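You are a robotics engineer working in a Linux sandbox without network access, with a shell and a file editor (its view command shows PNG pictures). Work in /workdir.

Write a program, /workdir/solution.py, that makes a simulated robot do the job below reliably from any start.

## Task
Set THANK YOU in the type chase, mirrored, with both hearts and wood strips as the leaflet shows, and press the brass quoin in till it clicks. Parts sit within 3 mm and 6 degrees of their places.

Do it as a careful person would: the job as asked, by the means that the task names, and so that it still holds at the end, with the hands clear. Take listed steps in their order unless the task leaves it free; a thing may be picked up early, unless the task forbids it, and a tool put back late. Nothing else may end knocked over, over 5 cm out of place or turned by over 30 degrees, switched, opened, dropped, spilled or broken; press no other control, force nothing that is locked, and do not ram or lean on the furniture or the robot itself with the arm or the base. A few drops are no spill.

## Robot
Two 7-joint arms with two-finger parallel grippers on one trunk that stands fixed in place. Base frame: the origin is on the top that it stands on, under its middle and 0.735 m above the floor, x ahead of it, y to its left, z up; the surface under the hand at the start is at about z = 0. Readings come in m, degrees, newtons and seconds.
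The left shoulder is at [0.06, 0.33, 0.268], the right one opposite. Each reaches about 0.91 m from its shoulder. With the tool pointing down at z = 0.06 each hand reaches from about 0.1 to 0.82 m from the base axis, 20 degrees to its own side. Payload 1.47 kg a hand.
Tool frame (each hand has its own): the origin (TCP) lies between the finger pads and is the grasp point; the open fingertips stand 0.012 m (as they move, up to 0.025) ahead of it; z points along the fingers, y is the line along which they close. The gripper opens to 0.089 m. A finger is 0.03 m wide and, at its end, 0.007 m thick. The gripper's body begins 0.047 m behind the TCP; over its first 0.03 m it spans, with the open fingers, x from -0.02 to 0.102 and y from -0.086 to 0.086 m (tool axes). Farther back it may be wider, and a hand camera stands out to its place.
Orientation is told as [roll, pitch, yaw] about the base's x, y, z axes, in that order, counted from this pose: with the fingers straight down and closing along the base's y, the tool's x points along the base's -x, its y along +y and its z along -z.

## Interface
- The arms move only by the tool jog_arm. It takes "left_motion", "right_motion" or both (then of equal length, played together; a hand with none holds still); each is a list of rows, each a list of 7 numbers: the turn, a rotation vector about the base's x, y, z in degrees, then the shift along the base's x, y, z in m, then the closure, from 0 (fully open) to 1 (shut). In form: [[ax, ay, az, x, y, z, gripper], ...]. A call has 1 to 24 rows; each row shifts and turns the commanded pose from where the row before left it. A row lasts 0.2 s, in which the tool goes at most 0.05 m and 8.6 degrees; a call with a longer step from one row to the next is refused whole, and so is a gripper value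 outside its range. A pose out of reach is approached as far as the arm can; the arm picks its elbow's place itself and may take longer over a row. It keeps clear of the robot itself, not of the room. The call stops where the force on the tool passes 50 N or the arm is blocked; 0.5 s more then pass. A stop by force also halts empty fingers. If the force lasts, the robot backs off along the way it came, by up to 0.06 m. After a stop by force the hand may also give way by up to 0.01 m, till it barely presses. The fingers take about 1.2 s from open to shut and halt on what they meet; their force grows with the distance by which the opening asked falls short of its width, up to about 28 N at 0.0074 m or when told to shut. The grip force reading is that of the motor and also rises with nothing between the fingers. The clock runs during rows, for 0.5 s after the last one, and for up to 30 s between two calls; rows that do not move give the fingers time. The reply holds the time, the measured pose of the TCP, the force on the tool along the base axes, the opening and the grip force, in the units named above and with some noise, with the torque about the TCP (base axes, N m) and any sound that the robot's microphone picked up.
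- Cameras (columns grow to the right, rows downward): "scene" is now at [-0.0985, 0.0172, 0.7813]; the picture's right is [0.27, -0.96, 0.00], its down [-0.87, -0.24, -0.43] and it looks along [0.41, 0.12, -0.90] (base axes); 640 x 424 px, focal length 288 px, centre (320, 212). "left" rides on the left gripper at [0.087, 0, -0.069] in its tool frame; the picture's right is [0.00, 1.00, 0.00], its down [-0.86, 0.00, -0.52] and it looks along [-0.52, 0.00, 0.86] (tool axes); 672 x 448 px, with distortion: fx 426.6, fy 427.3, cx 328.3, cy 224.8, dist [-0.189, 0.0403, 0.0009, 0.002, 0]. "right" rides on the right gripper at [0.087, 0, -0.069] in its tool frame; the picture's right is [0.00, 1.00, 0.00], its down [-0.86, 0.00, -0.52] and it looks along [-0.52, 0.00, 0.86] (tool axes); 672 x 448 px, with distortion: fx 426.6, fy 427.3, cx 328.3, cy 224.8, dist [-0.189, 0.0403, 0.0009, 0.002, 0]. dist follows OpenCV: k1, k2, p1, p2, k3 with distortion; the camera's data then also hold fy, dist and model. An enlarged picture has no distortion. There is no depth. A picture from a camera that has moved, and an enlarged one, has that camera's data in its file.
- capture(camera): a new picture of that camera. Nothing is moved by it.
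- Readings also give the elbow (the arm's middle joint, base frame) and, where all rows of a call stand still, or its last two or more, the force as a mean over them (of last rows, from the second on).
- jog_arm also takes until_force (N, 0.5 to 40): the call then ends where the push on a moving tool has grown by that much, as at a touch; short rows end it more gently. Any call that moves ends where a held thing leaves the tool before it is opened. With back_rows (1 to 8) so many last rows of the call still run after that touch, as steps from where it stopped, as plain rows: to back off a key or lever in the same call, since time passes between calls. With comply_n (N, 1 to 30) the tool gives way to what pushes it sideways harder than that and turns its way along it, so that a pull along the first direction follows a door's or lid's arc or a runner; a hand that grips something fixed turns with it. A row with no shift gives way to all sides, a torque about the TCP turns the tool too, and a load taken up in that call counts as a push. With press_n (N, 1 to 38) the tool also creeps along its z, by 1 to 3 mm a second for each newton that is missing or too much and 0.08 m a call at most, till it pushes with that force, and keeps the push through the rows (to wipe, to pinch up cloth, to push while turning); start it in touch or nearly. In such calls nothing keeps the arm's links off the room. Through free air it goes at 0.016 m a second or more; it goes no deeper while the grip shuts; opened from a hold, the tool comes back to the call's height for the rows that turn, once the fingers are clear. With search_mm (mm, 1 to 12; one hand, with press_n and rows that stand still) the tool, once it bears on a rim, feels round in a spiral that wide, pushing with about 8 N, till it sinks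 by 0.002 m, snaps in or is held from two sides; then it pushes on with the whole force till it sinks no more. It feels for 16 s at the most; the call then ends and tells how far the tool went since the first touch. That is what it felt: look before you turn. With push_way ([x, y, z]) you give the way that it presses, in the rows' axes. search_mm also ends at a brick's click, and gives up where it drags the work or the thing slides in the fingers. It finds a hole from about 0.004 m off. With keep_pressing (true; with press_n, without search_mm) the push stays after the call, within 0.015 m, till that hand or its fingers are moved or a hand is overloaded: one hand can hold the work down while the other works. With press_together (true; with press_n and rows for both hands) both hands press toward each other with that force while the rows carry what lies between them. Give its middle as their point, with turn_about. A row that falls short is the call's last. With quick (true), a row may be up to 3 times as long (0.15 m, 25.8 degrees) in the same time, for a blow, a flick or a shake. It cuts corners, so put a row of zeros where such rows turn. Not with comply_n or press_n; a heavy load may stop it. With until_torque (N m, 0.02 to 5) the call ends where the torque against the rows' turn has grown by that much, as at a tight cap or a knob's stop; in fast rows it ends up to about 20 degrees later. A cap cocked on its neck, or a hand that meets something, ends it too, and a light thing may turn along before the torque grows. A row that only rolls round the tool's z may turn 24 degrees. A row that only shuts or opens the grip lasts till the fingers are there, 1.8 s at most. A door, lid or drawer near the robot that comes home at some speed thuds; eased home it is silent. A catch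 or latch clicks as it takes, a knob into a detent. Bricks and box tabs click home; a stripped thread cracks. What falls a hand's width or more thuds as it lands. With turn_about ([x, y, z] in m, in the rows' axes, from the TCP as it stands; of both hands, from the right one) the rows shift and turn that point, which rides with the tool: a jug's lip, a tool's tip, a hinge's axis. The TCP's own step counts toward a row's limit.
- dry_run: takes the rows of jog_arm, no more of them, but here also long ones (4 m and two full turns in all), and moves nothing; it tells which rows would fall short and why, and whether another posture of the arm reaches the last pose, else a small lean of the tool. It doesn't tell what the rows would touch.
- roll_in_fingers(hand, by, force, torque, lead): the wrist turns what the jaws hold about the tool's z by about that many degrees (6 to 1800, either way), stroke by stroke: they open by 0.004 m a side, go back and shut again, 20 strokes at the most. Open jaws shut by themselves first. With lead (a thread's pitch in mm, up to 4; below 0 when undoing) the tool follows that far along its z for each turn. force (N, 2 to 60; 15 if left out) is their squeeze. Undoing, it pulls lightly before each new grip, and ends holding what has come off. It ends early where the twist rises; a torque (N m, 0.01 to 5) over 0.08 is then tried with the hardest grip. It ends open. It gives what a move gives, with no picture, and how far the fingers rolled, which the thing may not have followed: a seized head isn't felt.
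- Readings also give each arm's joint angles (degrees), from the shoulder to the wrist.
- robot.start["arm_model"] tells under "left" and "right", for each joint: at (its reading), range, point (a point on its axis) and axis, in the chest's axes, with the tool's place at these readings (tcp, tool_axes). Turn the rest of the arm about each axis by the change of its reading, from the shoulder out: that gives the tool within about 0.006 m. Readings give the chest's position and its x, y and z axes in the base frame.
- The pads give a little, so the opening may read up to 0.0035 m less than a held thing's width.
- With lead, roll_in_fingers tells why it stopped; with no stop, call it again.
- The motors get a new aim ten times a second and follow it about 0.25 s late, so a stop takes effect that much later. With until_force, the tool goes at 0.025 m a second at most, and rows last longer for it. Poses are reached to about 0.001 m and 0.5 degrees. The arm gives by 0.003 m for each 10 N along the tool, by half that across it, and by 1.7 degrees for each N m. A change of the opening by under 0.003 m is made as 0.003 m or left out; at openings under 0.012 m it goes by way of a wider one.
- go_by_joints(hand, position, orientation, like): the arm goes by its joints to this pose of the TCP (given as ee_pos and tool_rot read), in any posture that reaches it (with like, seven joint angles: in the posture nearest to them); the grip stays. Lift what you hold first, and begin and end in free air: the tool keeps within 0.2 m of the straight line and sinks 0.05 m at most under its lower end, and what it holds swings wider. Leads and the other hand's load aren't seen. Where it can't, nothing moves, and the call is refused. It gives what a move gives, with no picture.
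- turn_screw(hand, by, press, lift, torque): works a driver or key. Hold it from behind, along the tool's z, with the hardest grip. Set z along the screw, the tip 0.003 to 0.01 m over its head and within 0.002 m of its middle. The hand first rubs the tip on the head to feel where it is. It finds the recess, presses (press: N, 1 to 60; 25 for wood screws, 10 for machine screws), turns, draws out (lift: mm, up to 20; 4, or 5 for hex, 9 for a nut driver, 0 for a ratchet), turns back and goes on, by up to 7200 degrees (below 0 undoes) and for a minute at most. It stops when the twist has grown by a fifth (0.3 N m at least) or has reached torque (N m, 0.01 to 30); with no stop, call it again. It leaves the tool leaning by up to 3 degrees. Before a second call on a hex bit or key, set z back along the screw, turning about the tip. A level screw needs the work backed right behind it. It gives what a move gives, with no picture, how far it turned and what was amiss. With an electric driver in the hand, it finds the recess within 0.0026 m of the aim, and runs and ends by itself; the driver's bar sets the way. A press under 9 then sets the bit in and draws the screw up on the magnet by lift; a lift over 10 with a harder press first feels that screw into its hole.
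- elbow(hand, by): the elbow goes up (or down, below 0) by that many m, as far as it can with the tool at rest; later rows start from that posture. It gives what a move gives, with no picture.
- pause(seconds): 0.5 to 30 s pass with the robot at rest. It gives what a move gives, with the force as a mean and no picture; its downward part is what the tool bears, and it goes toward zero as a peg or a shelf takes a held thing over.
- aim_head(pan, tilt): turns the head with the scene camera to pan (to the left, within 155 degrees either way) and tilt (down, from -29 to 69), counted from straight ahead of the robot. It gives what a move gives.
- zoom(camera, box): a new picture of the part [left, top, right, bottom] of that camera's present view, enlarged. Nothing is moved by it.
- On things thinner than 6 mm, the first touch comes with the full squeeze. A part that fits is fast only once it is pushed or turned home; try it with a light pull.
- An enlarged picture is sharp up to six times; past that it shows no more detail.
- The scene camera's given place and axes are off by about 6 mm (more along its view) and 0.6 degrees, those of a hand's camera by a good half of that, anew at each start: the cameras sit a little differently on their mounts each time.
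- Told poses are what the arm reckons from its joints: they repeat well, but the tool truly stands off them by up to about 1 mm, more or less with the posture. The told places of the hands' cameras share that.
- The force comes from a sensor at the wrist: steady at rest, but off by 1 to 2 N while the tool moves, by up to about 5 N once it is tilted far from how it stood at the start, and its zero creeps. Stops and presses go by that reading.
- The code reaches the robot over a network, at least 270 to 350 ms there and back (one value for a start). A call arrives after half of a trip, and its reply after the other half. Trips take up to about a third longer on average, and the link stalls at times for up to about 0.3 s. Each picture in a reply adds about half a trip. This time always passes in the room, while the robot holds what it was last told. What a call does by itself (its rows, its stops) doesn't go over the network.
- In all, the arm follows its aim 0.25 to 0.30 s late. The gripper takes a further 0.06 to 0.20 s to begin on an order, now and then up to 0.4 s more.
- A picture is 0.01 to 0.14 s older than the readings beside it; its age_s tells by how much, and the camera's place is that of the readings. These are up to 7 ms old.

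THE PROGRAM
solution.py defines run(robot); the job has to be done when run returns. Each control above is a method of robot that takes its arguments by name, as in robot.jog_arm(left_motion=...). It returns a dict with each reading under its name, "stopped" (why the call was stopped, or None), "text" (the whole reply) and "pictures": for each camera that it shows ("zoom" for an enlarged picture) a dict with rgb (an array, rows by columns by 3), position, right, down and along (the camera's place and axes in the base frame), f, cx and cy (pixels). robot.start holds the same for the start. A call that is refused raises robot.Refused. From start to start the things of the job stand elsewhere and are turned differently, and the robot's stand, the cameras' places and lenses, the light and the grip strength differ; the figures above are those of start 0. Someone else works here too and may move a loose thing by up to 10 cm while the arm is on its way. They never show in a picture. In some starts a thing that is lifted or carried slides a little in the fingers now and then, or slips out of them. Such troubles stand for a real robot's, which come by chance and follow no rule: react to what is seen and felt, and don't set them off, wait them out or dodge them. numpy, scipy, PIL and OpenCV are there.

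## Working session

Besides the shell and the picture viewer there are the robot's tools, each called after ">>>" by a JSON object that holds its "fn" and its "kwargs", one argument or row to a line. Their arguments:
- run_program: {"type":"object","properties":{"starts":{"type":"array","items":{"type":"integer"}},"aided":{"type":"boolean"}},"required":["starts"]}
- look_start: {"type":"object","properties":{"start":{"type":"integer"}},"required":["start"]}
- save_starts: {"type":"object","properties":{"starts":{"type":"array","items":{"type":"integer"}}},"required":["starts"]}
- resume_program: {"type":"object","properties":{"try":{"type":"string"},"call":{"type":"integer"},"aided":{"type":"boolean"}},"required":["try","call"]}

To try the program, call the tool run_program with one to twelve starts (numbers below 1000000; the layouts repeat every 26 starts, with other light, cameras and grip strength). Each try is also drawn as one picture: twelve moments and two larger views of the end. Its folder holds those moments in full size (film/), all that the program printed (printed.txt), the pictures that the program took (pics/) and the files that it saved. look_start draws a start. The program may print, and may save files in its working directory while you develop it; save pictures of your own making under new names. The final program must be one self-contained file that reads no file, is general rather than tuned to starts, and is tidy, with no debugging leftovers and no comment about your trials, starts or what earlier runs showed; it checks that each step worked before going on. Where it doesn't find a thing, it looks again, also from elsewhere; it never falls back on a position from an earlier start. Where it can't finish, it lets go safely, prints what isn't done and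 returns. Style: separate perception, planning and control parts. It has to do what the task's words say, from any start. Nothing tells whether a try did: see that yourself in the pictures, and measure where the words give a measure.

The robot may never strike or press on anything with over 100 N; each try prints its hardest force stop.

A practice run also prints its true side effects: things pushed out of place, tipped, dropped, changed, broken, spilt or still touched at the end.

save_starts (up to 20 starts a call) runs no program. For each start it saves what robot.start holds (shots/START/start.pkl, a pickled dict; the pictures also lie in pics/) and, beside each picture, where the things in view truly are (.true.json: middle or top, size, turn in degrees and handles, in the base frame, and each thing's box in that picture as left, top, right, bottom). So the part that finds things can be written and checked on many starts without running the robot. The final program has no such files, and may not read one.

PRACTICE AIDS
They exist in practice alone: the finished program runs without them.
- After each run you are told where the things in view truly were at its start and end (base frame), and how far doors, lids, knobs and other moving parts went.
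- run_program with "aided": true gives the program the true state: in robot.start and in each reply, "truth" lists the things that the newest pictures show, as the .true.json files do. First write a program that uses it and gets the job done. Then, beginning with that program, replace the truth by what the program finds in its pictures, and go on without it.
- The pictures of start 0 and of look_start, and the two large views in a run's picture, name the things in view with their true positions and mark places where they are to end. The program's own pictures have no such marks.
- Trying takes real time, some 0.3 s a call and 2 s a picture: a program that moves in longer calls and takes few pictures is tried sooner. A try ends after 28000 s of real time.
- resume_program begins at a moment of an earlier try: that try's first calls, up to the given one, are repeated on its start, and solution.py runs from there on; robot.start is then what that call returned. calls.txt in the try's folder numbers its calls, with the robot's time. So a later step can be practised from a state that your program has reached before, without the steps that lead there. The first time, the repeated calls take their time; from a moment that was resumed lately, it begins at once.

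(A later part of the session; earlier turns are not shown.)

```bash
cd /workdir && wc -l src/*.py && cat src/42_job.py
```

```text
    99 src/00_head.py
   222 src/10_models.py
   207 src/20_see.py
   253 src/21_find.py
   110 src/22_fallen.py
   164 src/23_world.py
   159 src/30_kin.py
   133 src/31_paths.py
   125 src/32_grips.py
   221 src/33_plan.py
   138 src/40_arm.py
   147 src/41_look.py
   285 src/42_job.py
  2263 total
# =============================================================================
# Control: the job
# =============================================================================

TOUCH, PUSH, WEDGE, PRESS = 2.0, 5.0, 8.0, 42.0     # newtons
MOST_STEPS = 120
MOST_SETBACKS = 30


class Typesetter(Scout):
    """Works through the leaflet. Each step is chosen from the state of things, so any step can be tried again."""

    def __init__(self, robot):
        super().__init__(robot)
        self.held, self.grip = None, None
        self.locked = False

    # ---- taking and letting go ----

    def in_hand(self):
        return Thing(self.held.shape, self.arm.pose @ inverse(self.grip.tool))

    def rise(self):
        """Go up to where the hand and what it holds pass over everything."""
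        arm = self.arm
        if self.held:
            arm.lift(self.planner.floor + 10 * MM - self.in_hand().bottom)
        else:
            height = self.planner.floor + 20 * MM - apply(arm.pose, finger_ends(arm.opening))[:, 2].min()
            if height > 8 * MM:
                arm.jog(shifted(arm.aim, *way_up(arm.pose) * height / way_up(arm.pose)[2]))

    def check_grip(self):
        if not -4 * MM < self.arm.opening - self.grip.width < 2 * MM:
            raise Slip(f"the hand does not hold the {self.held.shape.name} as it should")

    def release(self):
        """Let go of the held part, which is then loose where the hand had it."""
        self.held.pose = self.in_hand().pose
        if self.arm.holds_something:
            self.arm.set_opening(self.arm.opening + 5 * MM)
        self.held = None

    def pick_up(self, transfer):
        """Take a part, unless a close look calls for a new plan; tell whether it was taken."""
        part, hand, grip, planned = transfer.part, transfer.goal.hand, transfer.goal.grip, transfer.part.pose
        with self.attempt(hand, part.likenesses()[transfer.turned] @ grip.tool):
            self.travel(hand, transfer.posture, grip.opening)
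        arm = self.arm
        if not self.world.note_part(arm.look(), part, [arm.fingers]):
            self.world.lost[part] = tilt_of(part.pose) > DEG
            raise Setback(f"the {part.shape.name} is not where it was")
        taken = Thing(part.shape, part.likenesses()[transfer.turned])
        if (apart(part.pose, planned) > 0.01 or abs(part.pose - planned).max() > 0.15
                or self.planner.reach_among(self.world.around(part), hand, taken, grip, arm.posture)[0] is None):
            return False
        tool = taken.pose @ grip.tool
        with self.attempt(hand, tool):
            arm.jog(shifted(tool, *way_up(tool) * 0.026))
            if arm.feel(-way_up(tool) * 0.026, TOUCH) and arm.pose[2, 3] > tool[2, 3] + 2 * MM:
                self.world.lost[part] = True
                raise Setback(f"something is in the way of the fingers at the {part.shape.name}")
            arm.set_opening(0.0)
            if not -4 * MM < arm.opening - grip.width < 2 * MM:
                arm.set_opening(max(grip.opening, arm.opening + 5 * MM))
                self.world.lost[part] = True
                raise Setback(f"the fingers did not get hold of the {part.shape.name}")
        self.held, self.grip, part.pose = part, grip.as_felt(part.shape, arm.opening), taken.pose
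        self.rise()
        self.check_grip()
        if self.grip is not grip:
            raise Setback(f"the {part.shape.name} did not lie as it seemed to")
        return True

    def carry(self, goal, most_slide, most_turn):
        """Bring the held part over a goal, see how it sits in the fingers, and return the view from there."""
        arm, shape = self.arm, self.held.shape
        route = self.planner.carrying_route(shape, goal, arm.posture)
        if not route:
            raise Setback(f"there is no way to carry the {shape.name}")
        arm.follow(route)
        view = arm.look()
        if not arm.holds_something:
            raise Slip(f"the {shape.name} has slipped out")
        seen = locate_held(view, shape, arm.pose, self.grip.tool, arm.fingers)
        self.grip = Grip(inverse(seen.pose) @ arm.pose, self.grip.width)
        slid = as_vector(self.grip.tool @ inverse(goal.grip.tool)) - [0, 0, most_slide / 2, 0, 0, 0]
        if (abs(slid[:3]) > most_slide * np.array([1, 1, 1.5])).any() or abs(slid[3:]).max() > most_turn:
            raise Slip(f"the {shape.name} has shifted in the fingers")
        return view

    def lower_to(self, height, force=TOUCH, stride=2 * MM):
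        """Lower the held part until it is at a height or meets something; tell how far above the height it is."""
        aimed = Thing(self.held.shape, self.arm.aim @ inverse(self.grip.tool))
        self.arm.feel((0, 0, height - aimed.bottom), force, stride)
        return self.in_hand().bottom - height

    def set_down(self, goal):
        part, arm = self.held, self.arm
        with self.attempt(goal.hand, goal.pose @ goal.grip.tool):
            view = self.carry(goal, 8 * MM, 15 * DEG)
            self.world.note_loose(view, goal.pose[:3, 3], [arm.fingers, self.in_hand()], but=part)
            arm.jog(shifted(goal.pose @ self.grip.tool, z=self.planner.floor))
            if self.lower_to(-2 * MM) > 12 * MM:
                raise Setback(f"something is in the way of the {part.shape.name}")
        self.release()
        self.rise()
        if tilt_of(goal.pose) < DEG:
            part.pose = level(part.pose)
        else:
            self.world.lost[part] = True

    def put_aside(self):
        """Deal with a part that a setback has left in the hand, or that has fallen out of it."""
        if self.arm.holds_something:
            goal = self.planner.aside(self.held, self.arm.hand, self.grip, self.arm.posture)
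            if not goal:
                raise Failure(f"there is no place to put the {self.held.shape.name} down")
            self.set_down(goal)
        else:
            self.world.lost[self.held] = True
            self.release()

    # ---- filling the chase ----

    def slide_in(self, slot):
        """Lower a block beside its place and slide it up to the block before it and to the line behind."""
        arm, chase = self.arm, self.world.chase.pose
        along, back = (chase[:3, axis] * (ENTRY_GAP + 3.5 * MM) for axis in (0, 1))
        last = SLOTS[SLOTS.index(slot) + 1].shape is STRIP
        if self.lower_to(CHASE_RIM + 3 * MM if last else CHASE_FLOOR + 1.5 * MM) > (2.5 if last else 5) * MM:
            raise Setback(f"something is in the way of the {slot.shape.name}")
        arm.feel(along, PUSH if last else TOUCH, 0.5 * MM)
        if last and self.lower_to(CHASE_FLOOR + 1.5 * MM, WEDGE, MM) > 3.5 * MM:
            raise Setback(f"the {slot.shape.name} does not fit in at the end of its line")
        arm.feel(back, TOUCH, 0.5 * MM)
        gap = slot.centre[1] - apply(inverse(chase), self.in_hand().centre)[1]
        if gap > MM:
            arm.feel(chase[:3, 1] * (gap + MM), PUSH, 0.5 * MM)

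    def seat(self, goal):
        part, arm, world, slot = self.held, self.arm, self.world, goal.slot
        with self.attempt(goal.hand, world.chase.pose @ goal.pose @ goal.grip.tool):
            view = self.carry(goal, 3 * MM, 5 * DEG)
        planned, world.lost[world.chase] = world.chase.pose, False
        if not world.note_chase(view, [arm.fingers, self.in_hand()]) or abs(world.chase.pose - planned).max() > 0.02:
            raise Setback("the chase is not where it was")
        entry = world.in_chase(Thing(part.shape, goal.pose))
        world.lost[world.chase] = False
        with self.attempt(goal.hand, entry.pose @ goal.grip.tool):
            arm.jog(shifted(entry.pose @ self.grip.tool, z=ABOVE_PARTS - entry.bottom))
            if slot.shape.glyph:
                self.slide_in(slot)
            short = self.lower_to(entry.bottom - 3 * MM) - 3 * MM
            if short > (8 * MM if slot.shape is QUOIN else 6.5 * MM):
                raise Setback(f"the {part.shape.name} does not go down")
        self.release()
        self.rise()
        world.loose.remove(part)
        world.seated[slot] = Thing(part.shape, level(inverse(world.chase.pose) @ part.pose, max(short, 0) + CHASE_FLOOR))
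        self.inspect(slot)

    def inspect(self, slot):
        """Check that the part in a slot lies there as it should; while in doubt, look from other sides."""
        world = self.world
        other_views = itertools.islice(self.views_of(world.in_chase(slot).centre), 2)
        for view in itertools.chain([self.arm.look()], other_views):
            blockers = [self.arm.fingers]
            seen = world.note_chase(view, blockers) and world.note_seated(view, slot, blockers)
            if seen and lies_in(slot, world.seated[slot]):
                if not self.locked and not world.review(view, blockers):
                    raise Setback("a block has been pushed out of place")
                return
        world.unseat(slot)
        raise Setback(f"the {slot.shape.name} does not lie in its place")

    def bring(self, slot):
        """Bring a part to a slot or nearer to it, or clear the chase of a stray one."""
        world = self.world
        strays = [part for part in world.loose if world.over_chase(part.centre)]
        if any(world.adopt(slot, part) for part in strays):
            return
        if [part.shape for part in strays] == [slot.shape]:
            strays = []
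        transfer = self.planner.staged_transfer(strays[-1], []) if strays else self.planner.transfer(slot, self.arm.hand)
        if not transfer:
            world.lost.update({part: True for part in strays or world.loose if strays or part.shape is slot.shape})
            raise Setback(f"no hand can bring the {slot.shape.name}")
        if self.pick_up(transfer):
            (self.seat if transfer.goal.slot else self.set_down)(transfer.goal)

    def push_home(self, slot):
        touch = self.planner.touch(slot, self.arm.hand)
        if not touch:
            raise Failure(f"no hand can push the {slot.shape.name} home")
        with self.attempt(touch.hand, self.world.chase.pose @ touch.start):
            self.travel(touch.hand, touch.posture, touch.opening)
            self.world.lost[self.world.chase] = False
            if not self.world.note_chase(self.arm.look(), [self.arm.fingers]):
                raise Setback("the chase is not where it was")
            start, end = self.world.chase.pose @ touch.start, self.world.chase.pose @ touch.end
            short = (self.push_strip if slot.shape is STRIP else self.press_quoin)(start, end)
        self.rise()
        self.world.seated[slot] = Thing(slot.shape, shifted(slot.pose, y=-short))
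        self.inspect(slot)

    def push_strip(self, start, end):
        """Push a strip up to the line before it; tell how far short of that it was left."""
        arm, way = self.arm, unit(end[:3, 3] - start[:3, 3])
        arm.jog(shifted(start, z=0.022))
        if arm.feel((0, 0, -0.022), TOUCH) and arm.pose[2, 3] > start[2, 3] + 3 * MM:
            raise Setback("the finger does not get behind the strip")
        arm.jog(shifted(end, *way * 3 * MM + [0, 0, arm.aim[2, 3] - end[2, 3]]), MM, PUSH)
        short = np.clip((end - arm.pose)[:3, 3] @ way, 0, apart(start, end) - FINGER_PLAY)
        arm.jog(shifted(arm.aim, *-way * 7 * MM))
        return short

    def press_quoin(self, start, end):
        arm = self.arm
        arm.jog(start)
        arm.feel((0, 0, end[2, 3] - start[2, 3]), TOUCH, MM)
        self.locked = arm.press(PRESS, arm.aim[2, 3] - end[2, 3] + 30 * MM)
        if not self.locked:
            raise Setback("the quoin did not click")
        return 0.0

    # ---- the whole job ----

    def is_done(self, slot):
        part = self.world.seated.get(slot)
        if not part or slot.shape is QUOIN:
            return bool(part) and self.locked
        return slot.shape is not STRIP or misplacement(slot, part)[0][1] > -2 * MM

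    def step(self):
        """Do the next thing that needs doing."""
        world, slot = self.world, next(slot for slot in SLOTS if not self.is_done(slot))
        if not world.stands:
            return self.prepare()
        if self.arm.holds_something or not self.held:
            self.rise()
        if self.held:
            return self.put_aside()
        if not world.chase or world.missing():
            return self.survey()
        if world.lost:
            return self.search(next(iter(world.lost)))
        return self.push_home(slot) if slot in world.seated else self.bring(slot)

    def work(self):
        setbacks = 0
        for _ in range(MOST_STEPS):
            if all(map(self.is_done, SLOTS)):
                return
            try:
                self.step()
            except Setback as setback:
                setbacks += 1
                print(f"Setback: {setback}.")
                if setbacks > MOST_SETBACKS:
                    break
        raise Failure("too much has gone wrong")

    def clear_hands(self):
        """Put down whatever is still held, and take the hand away."""
        with contextlib.suppress(Setback):
            if self.held and self.arm.holds_something:
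                self.lower_to(-2 * MM)
        with contextlib.suppress(Setback):
            if self.held:
                self.release()
            if self.world.stands:
                self.rise()
                self.park()


def run(robot):
    typesetter = Typesetter(robot)
    try:
        typesetter.work()
        print("The type is set and the quoin has clicked.")
    except Failure as failure:
        undone = ", ".join(slot.shape.name for slot in SLOTS if not typesetter.is_done(slot))
        print(f"Stopped, as {failure}. Not done: {undone}.")
    typesetter.clear_hands()
```

```bash
cd /workdir && cat src/41_look.py
```

```text
# =============================================================================
# Control: getting about and looking
# =============================================================================

LOOKOUTS = np.array([(35 * DEG, 0.45), (-35 * DEG, 0.42), (100 * DEG, 0.36)])    # outward bearing and reach


def zoom_box(view, point, half_width):
    """The part of a picture that shows so much to either side of a point."""
    half = half_width * view.focal[0] / ((point - view.eye) @ view.pose[:3, 2]) * view.size / view.size[0]
    middle = np.clip(view.project(point), half, view.size - half)
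    return np.r_[middle - half, middle + half].tolist()


class Scout:
    """Moves the empty hands about and keeps the world up to date. One arm works while the other is parked."""

    def __init__(self, robot):
        self.rig, self.world = Rig(robot), World()
        self.planner = Planner(self.world)
        self.arms = {hand: Arm(self.rig, hand) for hand in HANDS}
        self.arm = self.arms["left"]
        self.scene_correction = np.eye(4)
        self.random = np.random.default_rng(0)

    @contextlib.contextmanager
    def attempt(self, hand, tool):
        """Have the planner avoid a pose of the tool if it leads to a setback."""
        try:
            yield
        except Setback as setback:
            if not isinstance(setback, Slip):
                self.planner.letdowns += [(hand, tool)] * (3 if isinstance(setback, Refusal) else 1)
            raise

    def travel(self, hand, posture, opening):
        """Bring an empty hand to a posture and an opening; it is never wider on the way."""
        if hand != self.arm.hand:
            self.park()
            self.arm = self.arms[hand]
        arm = self.arm
        arm.set_opening(min(opening, arm.aimed_opening))
        if abs((posture - arm.posture) * LEVERS).max() > 0.03 or abs(arm.pose - tool_pose(hand, posture)).max() > 0.01:
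            route = self.planner.space(hand, arm.aimed_opening).route(arm.posture, posture)
            if not route:
                raise Setback(f"the {hand} arm finds no way")
            arm.follow(route)
        arm.set_opening(opening)

    def park(self):
        self.travel(self.arm.hand, PARKED[self.arm.hand], self.arm.aimed_opening)

    def park_both(self):
        """Take both arms out of the way, high above whatever stands on the table."""
        for arm in self.arms.values():
            arm.lift(0.35 - arm.pose[2, 3])
        waiting = sorted(self.arms.values(), key=lambda arm: -abs(arm.pose[1, 3]))
        for arm in waiting * 2:
            space = Space(arm.hand, [], FULL_OPENING, (), self.arms[OTHER[arm.hand]].posture, ABOVE_LEAFLETS)
            route = arm in waiting and space.route(arm.posture, PARKED[arm.hand])
            if route:
                arm.follow(route)
                waiting.remove(arm)
        if waiting:
            raise Failure("the arms are in each other's way")

    def scene_view(self, picture):
        return View(picture, self.scene_correction @ told_camera(picture))

    def scene_pictures(self):
        """The whole scene, the table ahead, and enlarged pieces of it."""
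        whole = self.rig.picture("scene")
        view = self.scene_view(whole)
        boxes = [zoom_box(view, np.array([x, y, 0]), 0.32) for x in (0.1, 0.42) for y in (0.25, -0.25)]
        return [whole] + [self.rig.picture("scene", box) for box in [[120, 0, 520, 265], *boxes]]

    def sightings(self, view, blockers=()):
        return detect(view, [*PARTS, CHASE], view.middle, 0.42, [*blockers, *self.world.stands], FROM_AFAR)

    def scene_sightings(self, pictures):
        return [thing for picture in pictures[1:] for thing in self.sightings(self.scene_view(picture))]

    def prepare(self):
        """Calibrate the cameras, find the leaflets and take stock."""
        self.park_both()
        self.rig.call("aim_head", pan=0, tilt=62)
        pictures = self.scene_pictures()
        rough = self.scene_sightings(pictures)
        if not rough:
            raise Setback("none of the job's things is to be seen")
        middle = np.median([thing.pose[:2, 3] for thing in rough], axis=0)
        close = []
        for hand, arm in self.arms.items():
            outward = middle - SHOULDER[hand][:2]
            reach = np.clip(np.linalg.norm(outward) + 0.14, 0.36, 0.62)
            bearing = np.arctan2(outward[1], outward[0]) + self.random.uniform(-0.1, 0.1)
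            arm.pictures_of_fingers.append(self.rig.picture(hand))
            arm.follow([upright_posture(hand, bearing, reach, 0.33, 0)])
            close += self.sightings(arm.calibrate(), [arm.fingers])
            arm.follow([PARKED[hand]])
        self.scene_correction = camera_correction(told_camera(pictures[0]), rough, close)
        self.world.stands = find_stands(self.scene_view(pictures[1]))
        if not self.world.stands:
            raise Setback("the leaflet is not to be seen")
        self.take_stock(close + self.scene_sightings(pictures))

    def take_stock(self, sightings):
        """Take stock, and look from elsewhere while something is missing or in doubt."""
        world, known_before = self.world, self.world.loose
        world.take_stock(sightings, known_before)
        middle = world.chase.centre if world.chase else np.zeros(3)
        hands = sorted(HANDS, key=lambda hand: np.linalg.norm(SHOULDER[hand] - middle))
        lookouts = LOOKOUTS + self.random.uniform(-1, 1, LOOKOUTS.shape) * [8 * DEG, 0.03]
        for count, (hand, (bearing, reach)) in enumerate(itertools.product(hands, lookouts)):
            if world.all_in_sight(SURE_SUPPORT if count < 2 else 0):
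                break
            self.travel(hand, upright_posture(hand, -MIRROR[hand][0] * bearing, reach, 0.33, 0), FULL_OPENING)
            sightings += self.sightings(self.arm.look(), [self.arm.fingers])
            world.take_stock(sightings, known_before)
        if not world.all_in_sight():
            raise Setback("some of the job's things are not to be seen")

    def survey(self):
        self.park()
        self.take_stock(self.scene_sightings(self.scene_pictures()))

    def views_of(self, place):
        """Look at a place from one new side after another."""
        for hand, posture in self.planner.viewpoints(place, self.arm.hand, self.arm.posture):
            if abs(tool_pose(hand, posture) - self.arm.pose).max() < 0.01:
                continue
            with self.attempt(hand, tool_pose(hand, posture)):
                self.travel(hand, posture, FULL_OPENING)
            yield self.arm.look()

    def search(self, thing):
        """Look for a thing around the place where it was lost, and then all over the table."""
        world = self.world
        for view in itertools.islice(self.views_of(thing.centre), 4):
            blockers = [self.arm.fingers]
            if apart(thing.pose, world.chase.pose) < 0.15 and world.note_chase(view, blockers):
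                world.review(view, blockers)
            if thing not in world.lost or thing is not world.chase and world.note_part(view, thing, blockers):
                return
        self.survey()
```

```bash
cd /workdir && cat src/00_head.py src/23_world.py
```

```text
"""Set THANK YOU in the type chase and lock it with the quoin.

The program has four parts:
  models      shapes of the parts and the leaflet's layout
  perception  finds things in pictures by fitting those shapes
  planning    kinematics, clearances, paths and grasps
  control     arm motions and the steps of the job

Lengths are in metres, angles in radians and poses are 4 x 4 matrices.
"""
import contextlib
import functools
import itertools
from dataclasses import dataclass

import cv2
import numpy as np
from scipy.optimize import least_squares
from scipy.sparse.csgraph import dijkstra
from scipy.spatial import ConvexHull
from scipy.spatial.distance import cdist
from scipy.spatial.transform import Rotation

MM = 0.001
DEG = np.pi / 180
HANDS = ("left", "right")
OTHER = {"left": "right", "right": "left"}


class Setback(Exception):
    """A step did not work; it may be tried again."""


class Slip(Setback):
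    """A part has moved in the fingers, or has left them."""


class Refusal(Setback):
    """The robot has refused a call."""


class Failure(Exception):
    """The job cannot go on."""


def pose_of(xyz=(0, 0, 0), yaw=0.0, pitch=0.0, roll=0.0):
    pose = np.eye(4)
    pose[:3, :3] = Rotation.from_euler("xyz", [roll, pitch, yaw]).as_matrix()
    pose[:3, 3] = xyz
    return pose


def nudge(vector):
    """The pose for a shift (first three numbers) and a rotation vector."""
    pose = np.eye(4)
    pose[:3, :3] = Rotation.from_rotvec(vector[3:]).as_matrix()
    pose[:3, 3] = vector[:3]
    return pose


def as_vector(pose):
    return np.r_[pose[:3, 3], Rotation.from_matrix(pose[:3, :3]).as_rotvec()]


def inverse(pose):
    return np.linalg.inv(pose)


def shifted(pose, x=0.0, y=0.0, z=0.0):
    """The pose moved along the axes of the frame that it is given in."""
    return pose_of((x, y, z)) @ pose


def apply(pose, points):
    return np.asarray(points) @ pose[:3, :3].T + pose[:3, 3]


def yaw_of(pose):
    return np.arctan2(pose[1, 0], pose[0, 0])


def tilt_of(pose):
    return np.arccos(np.clip(pose[2, 2], -1, 1))


def level(pose, height=0.0):
    """The nearest pose that lies flat at that height."""
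    return pose_of((*pose[:2, 3], height), yaw_of(pose))


def apart(a, b):
    """Horizontal distance between two poses."""
    return np.linalg.norm(a[:2, 3] - b[:2, 3])


def unit(vectors):
    return vectors / (np.linalg.norm(vectors, axis=-1, keepdims=True) + 1e-12)


# =============================================================================
# Perception: what is known
# =============================================================================

CHASE_UNMOVED = np.array([1.5 * MM, 1.5 * MM, 1.5 * MM, 0.4 * DEG, 0.4 * DEG, 0.7 * DEG])
CHASE_MOVED = ON_TABLE * [2, 2, 1, 1, 1, 0.4]


def settled(part):
    """A fitted part with its slight errors taken out if it lies flat on the table or in the chase."""
    if part.shape is STRIP and tilt_of(part.pose) > 120 * DEG:
        part = Thing(STRIP, part.pose @ pose_of((0, 0, STRIP.size[2]), roll=np.pi), part.support)
    for floor, doubt in ((0, 4 * MM), (CHASE_FLOOR, 1.5 * MM)):
        if abs(part.centre[2] - part.shape.size[2] / 2 - floor) < doubt and tilt_of(part.pose) < 5 * DEG:
            return Thing(part.shape, level(part.pose, floor), part.support)
    return part


def misplacement(slot, part):
    """How far the middle of a part is from its place in a slot, along each axis, and by what angle it is turned."""
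    turn = min(np.linalg.norm(as_vector(pose)[3:]) for pose in part.likenesses())
    return part.centre - slot.centre, turn


def lies_in(slot, part, leniency=1.0):
    """Whether a part lies well in its slot; a strip or the quoin may still need its push."""
    offset, turn = (error / leniency for error in misplacement(slot, part))
    if slot.shape is STRIP:
        return abs(offset[[0, 2]]).max() < 4 * MM and -25 * MM < offset[1] < 3 * MM and turn < 8 * DEG
    if slot.shape is QUOIN:
        return abs(offset[:2]).max() < 3 * MM and offset[2] < 8 * MM and turn < 10 * DEG
    return abs(offset).max() < 2.5 * MM and turn < 3.5 * DEG


class World:
    """What is known of the things on the table."""

    def __init__(self):
        self.chase = None
        self.stands = []
        self.loose = []
        self.seated = {}        # for each filled slot, its part as posed in the chase
        self.lost = {}          # things that are not where they were last seen, and whether they may have fallen
        self.places = []        # where the job's things have been seen

    def in_chase(self, thing):
        """A thing that is posed in the chase, posed on the table."""
        return Thing(thing.shape, self.chase.pose @ thing.pose)

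    def over_chase(self, points):
        return abs(apply(inverse(self.chase.pose), points)[..., :2] / CHASE.size[:2]).max(-1) < 0.5

    def around(self, part):
        """The other things of the job."""
        others = [other for other in self.loose if other is not part and other not in self.lost]
        return [self.chase, *others, *map(self.in_chase, self.seated.values())]

    def work_area(self, spacing):
        """A grid of places between those where the job's things have lain."""
        corners = np.array(self.places)
        grid = np.stack(np.meshgrid(*map(np.arange, corners.min(0), corners.max(0), (spacing, spacing))), -1).reshape(-1, 2)
        sides = ConvexHull(corners).equations
        return grid[(grid @ sides[:, :2].T + sides[:, 2]).max(1) < 0]

    def note(self, thing, pose):
        thing.pose = pose
        self.lost.pop(thing, None)

    def note_chase(self, view, blockers):
        """Bring the chase up to date, and tell whether it was seen."""
        blockers = [*blockers, *self.stands, *self.around(None)[1:]]
        unmoved, moved = (locate(view, self.chase, spread, blockers) for spread in (CHASE_UNMOVED, CHASE_MOVED))
        clearly_moved = 1.02 - moved.support < 0.6 * (1.02 - unmoved.support)
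        found = [moved if clearly_moved or apart(moved.pose, unmoved.pose) < MM else unmoved]
        if found[0].support < GOOD_SUPPORT:
            found = detect(view, [CHASE], self.chase.centre, 0.15, blockers)
        if found:
            self.note(self.chase, level(found[0].pose))
        return bool(found)

    def note_seated(self, view, slot, blockers, least_support=FAIR_SUPPORT):
        """Bring the part in a slot up to date, and tell whether it was seen."""
        others = [self.in_chase(part) for other, part in self.seated.items() if other is not slot]
        spread = [3 * MM, 3 * MM, 3 * MM, 3 * DEG, DEG if slot.shape is STRIP else 3 * DEG, 2 * DEG]
        part = locate(view, self.in_chase(self.seated[slot]), spread, [*blockers, self.chase, *others])
        if part.support > least_support:
            self.seated[slot] = Thing(slot.shape, inverse(self.chase.pose) @ part.pose, part.support)
        return part.support > least_support

    def review(self, view, blockers):
        """Take back the blocks that something has clearly pushed out of place, and tell whether all is well."""
        for slot in [slot for slot in SLOTS if slot in self.seated and slot.shape.glyph]:
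            if self.note_seated(view, slot, blockers, SURE_SUPPORT) and not lies_in(slot, self.seated[slot], 1.4):
                self.unseat(slot)
                return False
        return True

    def unseat(self, slot):
        """Count the part in a slot, and those after it, as loose again."""
        for later in [other for other in SLOTS[SLOTS.index(slot):] if other in self.seated]:
            self.loose.append(self.in_chase(self.seated.pop(later)))
            if later is slot:
                self.lost[self.loose[-1]] = True

    def adopt(self, slot, part):
        """Count a loose part as seated if it happens to lie in the slot, and tell whether it does."""
        in_chase = Thing(part.shape, inverse(self.chase.pose) @ part.pose)
        if part.shape is slot.shape and lies_in(slot, in_chase):
            self.loose.remove(part)
            self.seated[slot] = in_chase
        return slot in self.seated

    def note_loose(self, view, centre, blockers, but=None):
        """Bring the parts that lie flat on the table around a place up to date, and tell which were seen."""
        expected = [part for part in self.loose if np.linalg.norm(part.centre - centre) < 0.1 and tilt_of(part.pose) < DEG]
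        seen = []
        for found in map(settled, detect(view, PARTS, centre, 0.13, [*blockers, *self.stands], ON_TABLE * 1.5, expected)):
            alike = [part for part in self.loose if part.shape is found.shape and part not in [but, *seen]]
            part = min(alike, key=lambda part: apart(part.pose, found.pose), default=None)
            if part and apart(part.pose, found.pose) < 0.2 and not self.over_chase(found.centre):
                self.note(part, min(found.likenesses(), key=lambda pose: abs(pose - part.pose).sum()))
                seen.append(part)
        return seen

    def note_part(self, view, part, blockers):
        """Bring one loose part up to date, however it lies, and tell whether it was seen."""
        if part in self.note_loose(view, part.centre, blockers):
            return True
        things, blockers, found = self.around(part), [*blockers, *self.stands], None
        if self.lost.get(part):
            found = find_fallen(view, part, things, blockers)
        elif part not in self.lost:
            found = locate(view, part, ANY_WAY, [*things, *blockers])
            found = found if found.support > FAIR_SUPPORT else None
        if found:
            self.note(part, min(settled(found).likenesses(), key=lambda pose: abs(pose - part.pose).sum()))
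        return bool(found)

    def missing(self):
        """The shapes that the open slots need beyond the loose parts."""
        needed = [slot.shape for slot in SLOTS if slot not in self.seated]
        for part in self.loose:
            needed.remove(part.shape)
        return needed

    def take_stock(self, sightings, known_before):
        """Choose the chase and the loose parts from what several views have shown. Parts that none showed are lost."""
        sightings = sorted(sightings, key=lambda thing: -thing.support)
        chase = next((thing for thing in sightings if thing.shape is CHASE), None)
        self.chase, self.loose, self.lost = chase and Thing(CHASE, level(chase.pose)), [], {}
        if not chase:
            return
        on_table = [Thing(part.shape, level(part.pose), part.support) for part in sightings if not self.over_chase(part.centre)]
        for part in on_table + known_before:
            if part.shape in self.missing() and all(apart(part.pose, other.pose) > 0.02 for other in self.loose):
                self.loose.append(part)
        self.lost = {part: True for part in known_before if part in self.loose}
        self.places += [thing.pose[:2, 3] for thing in [self.chase, *self.loose] if thing not in self.lost]

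    def all_in_sight(self, least_support=0.0):
        sure = all(part.support > least_support for part in self.loose)
        return bool(self.chase) and sure and not self.missing() and not self.lost
```

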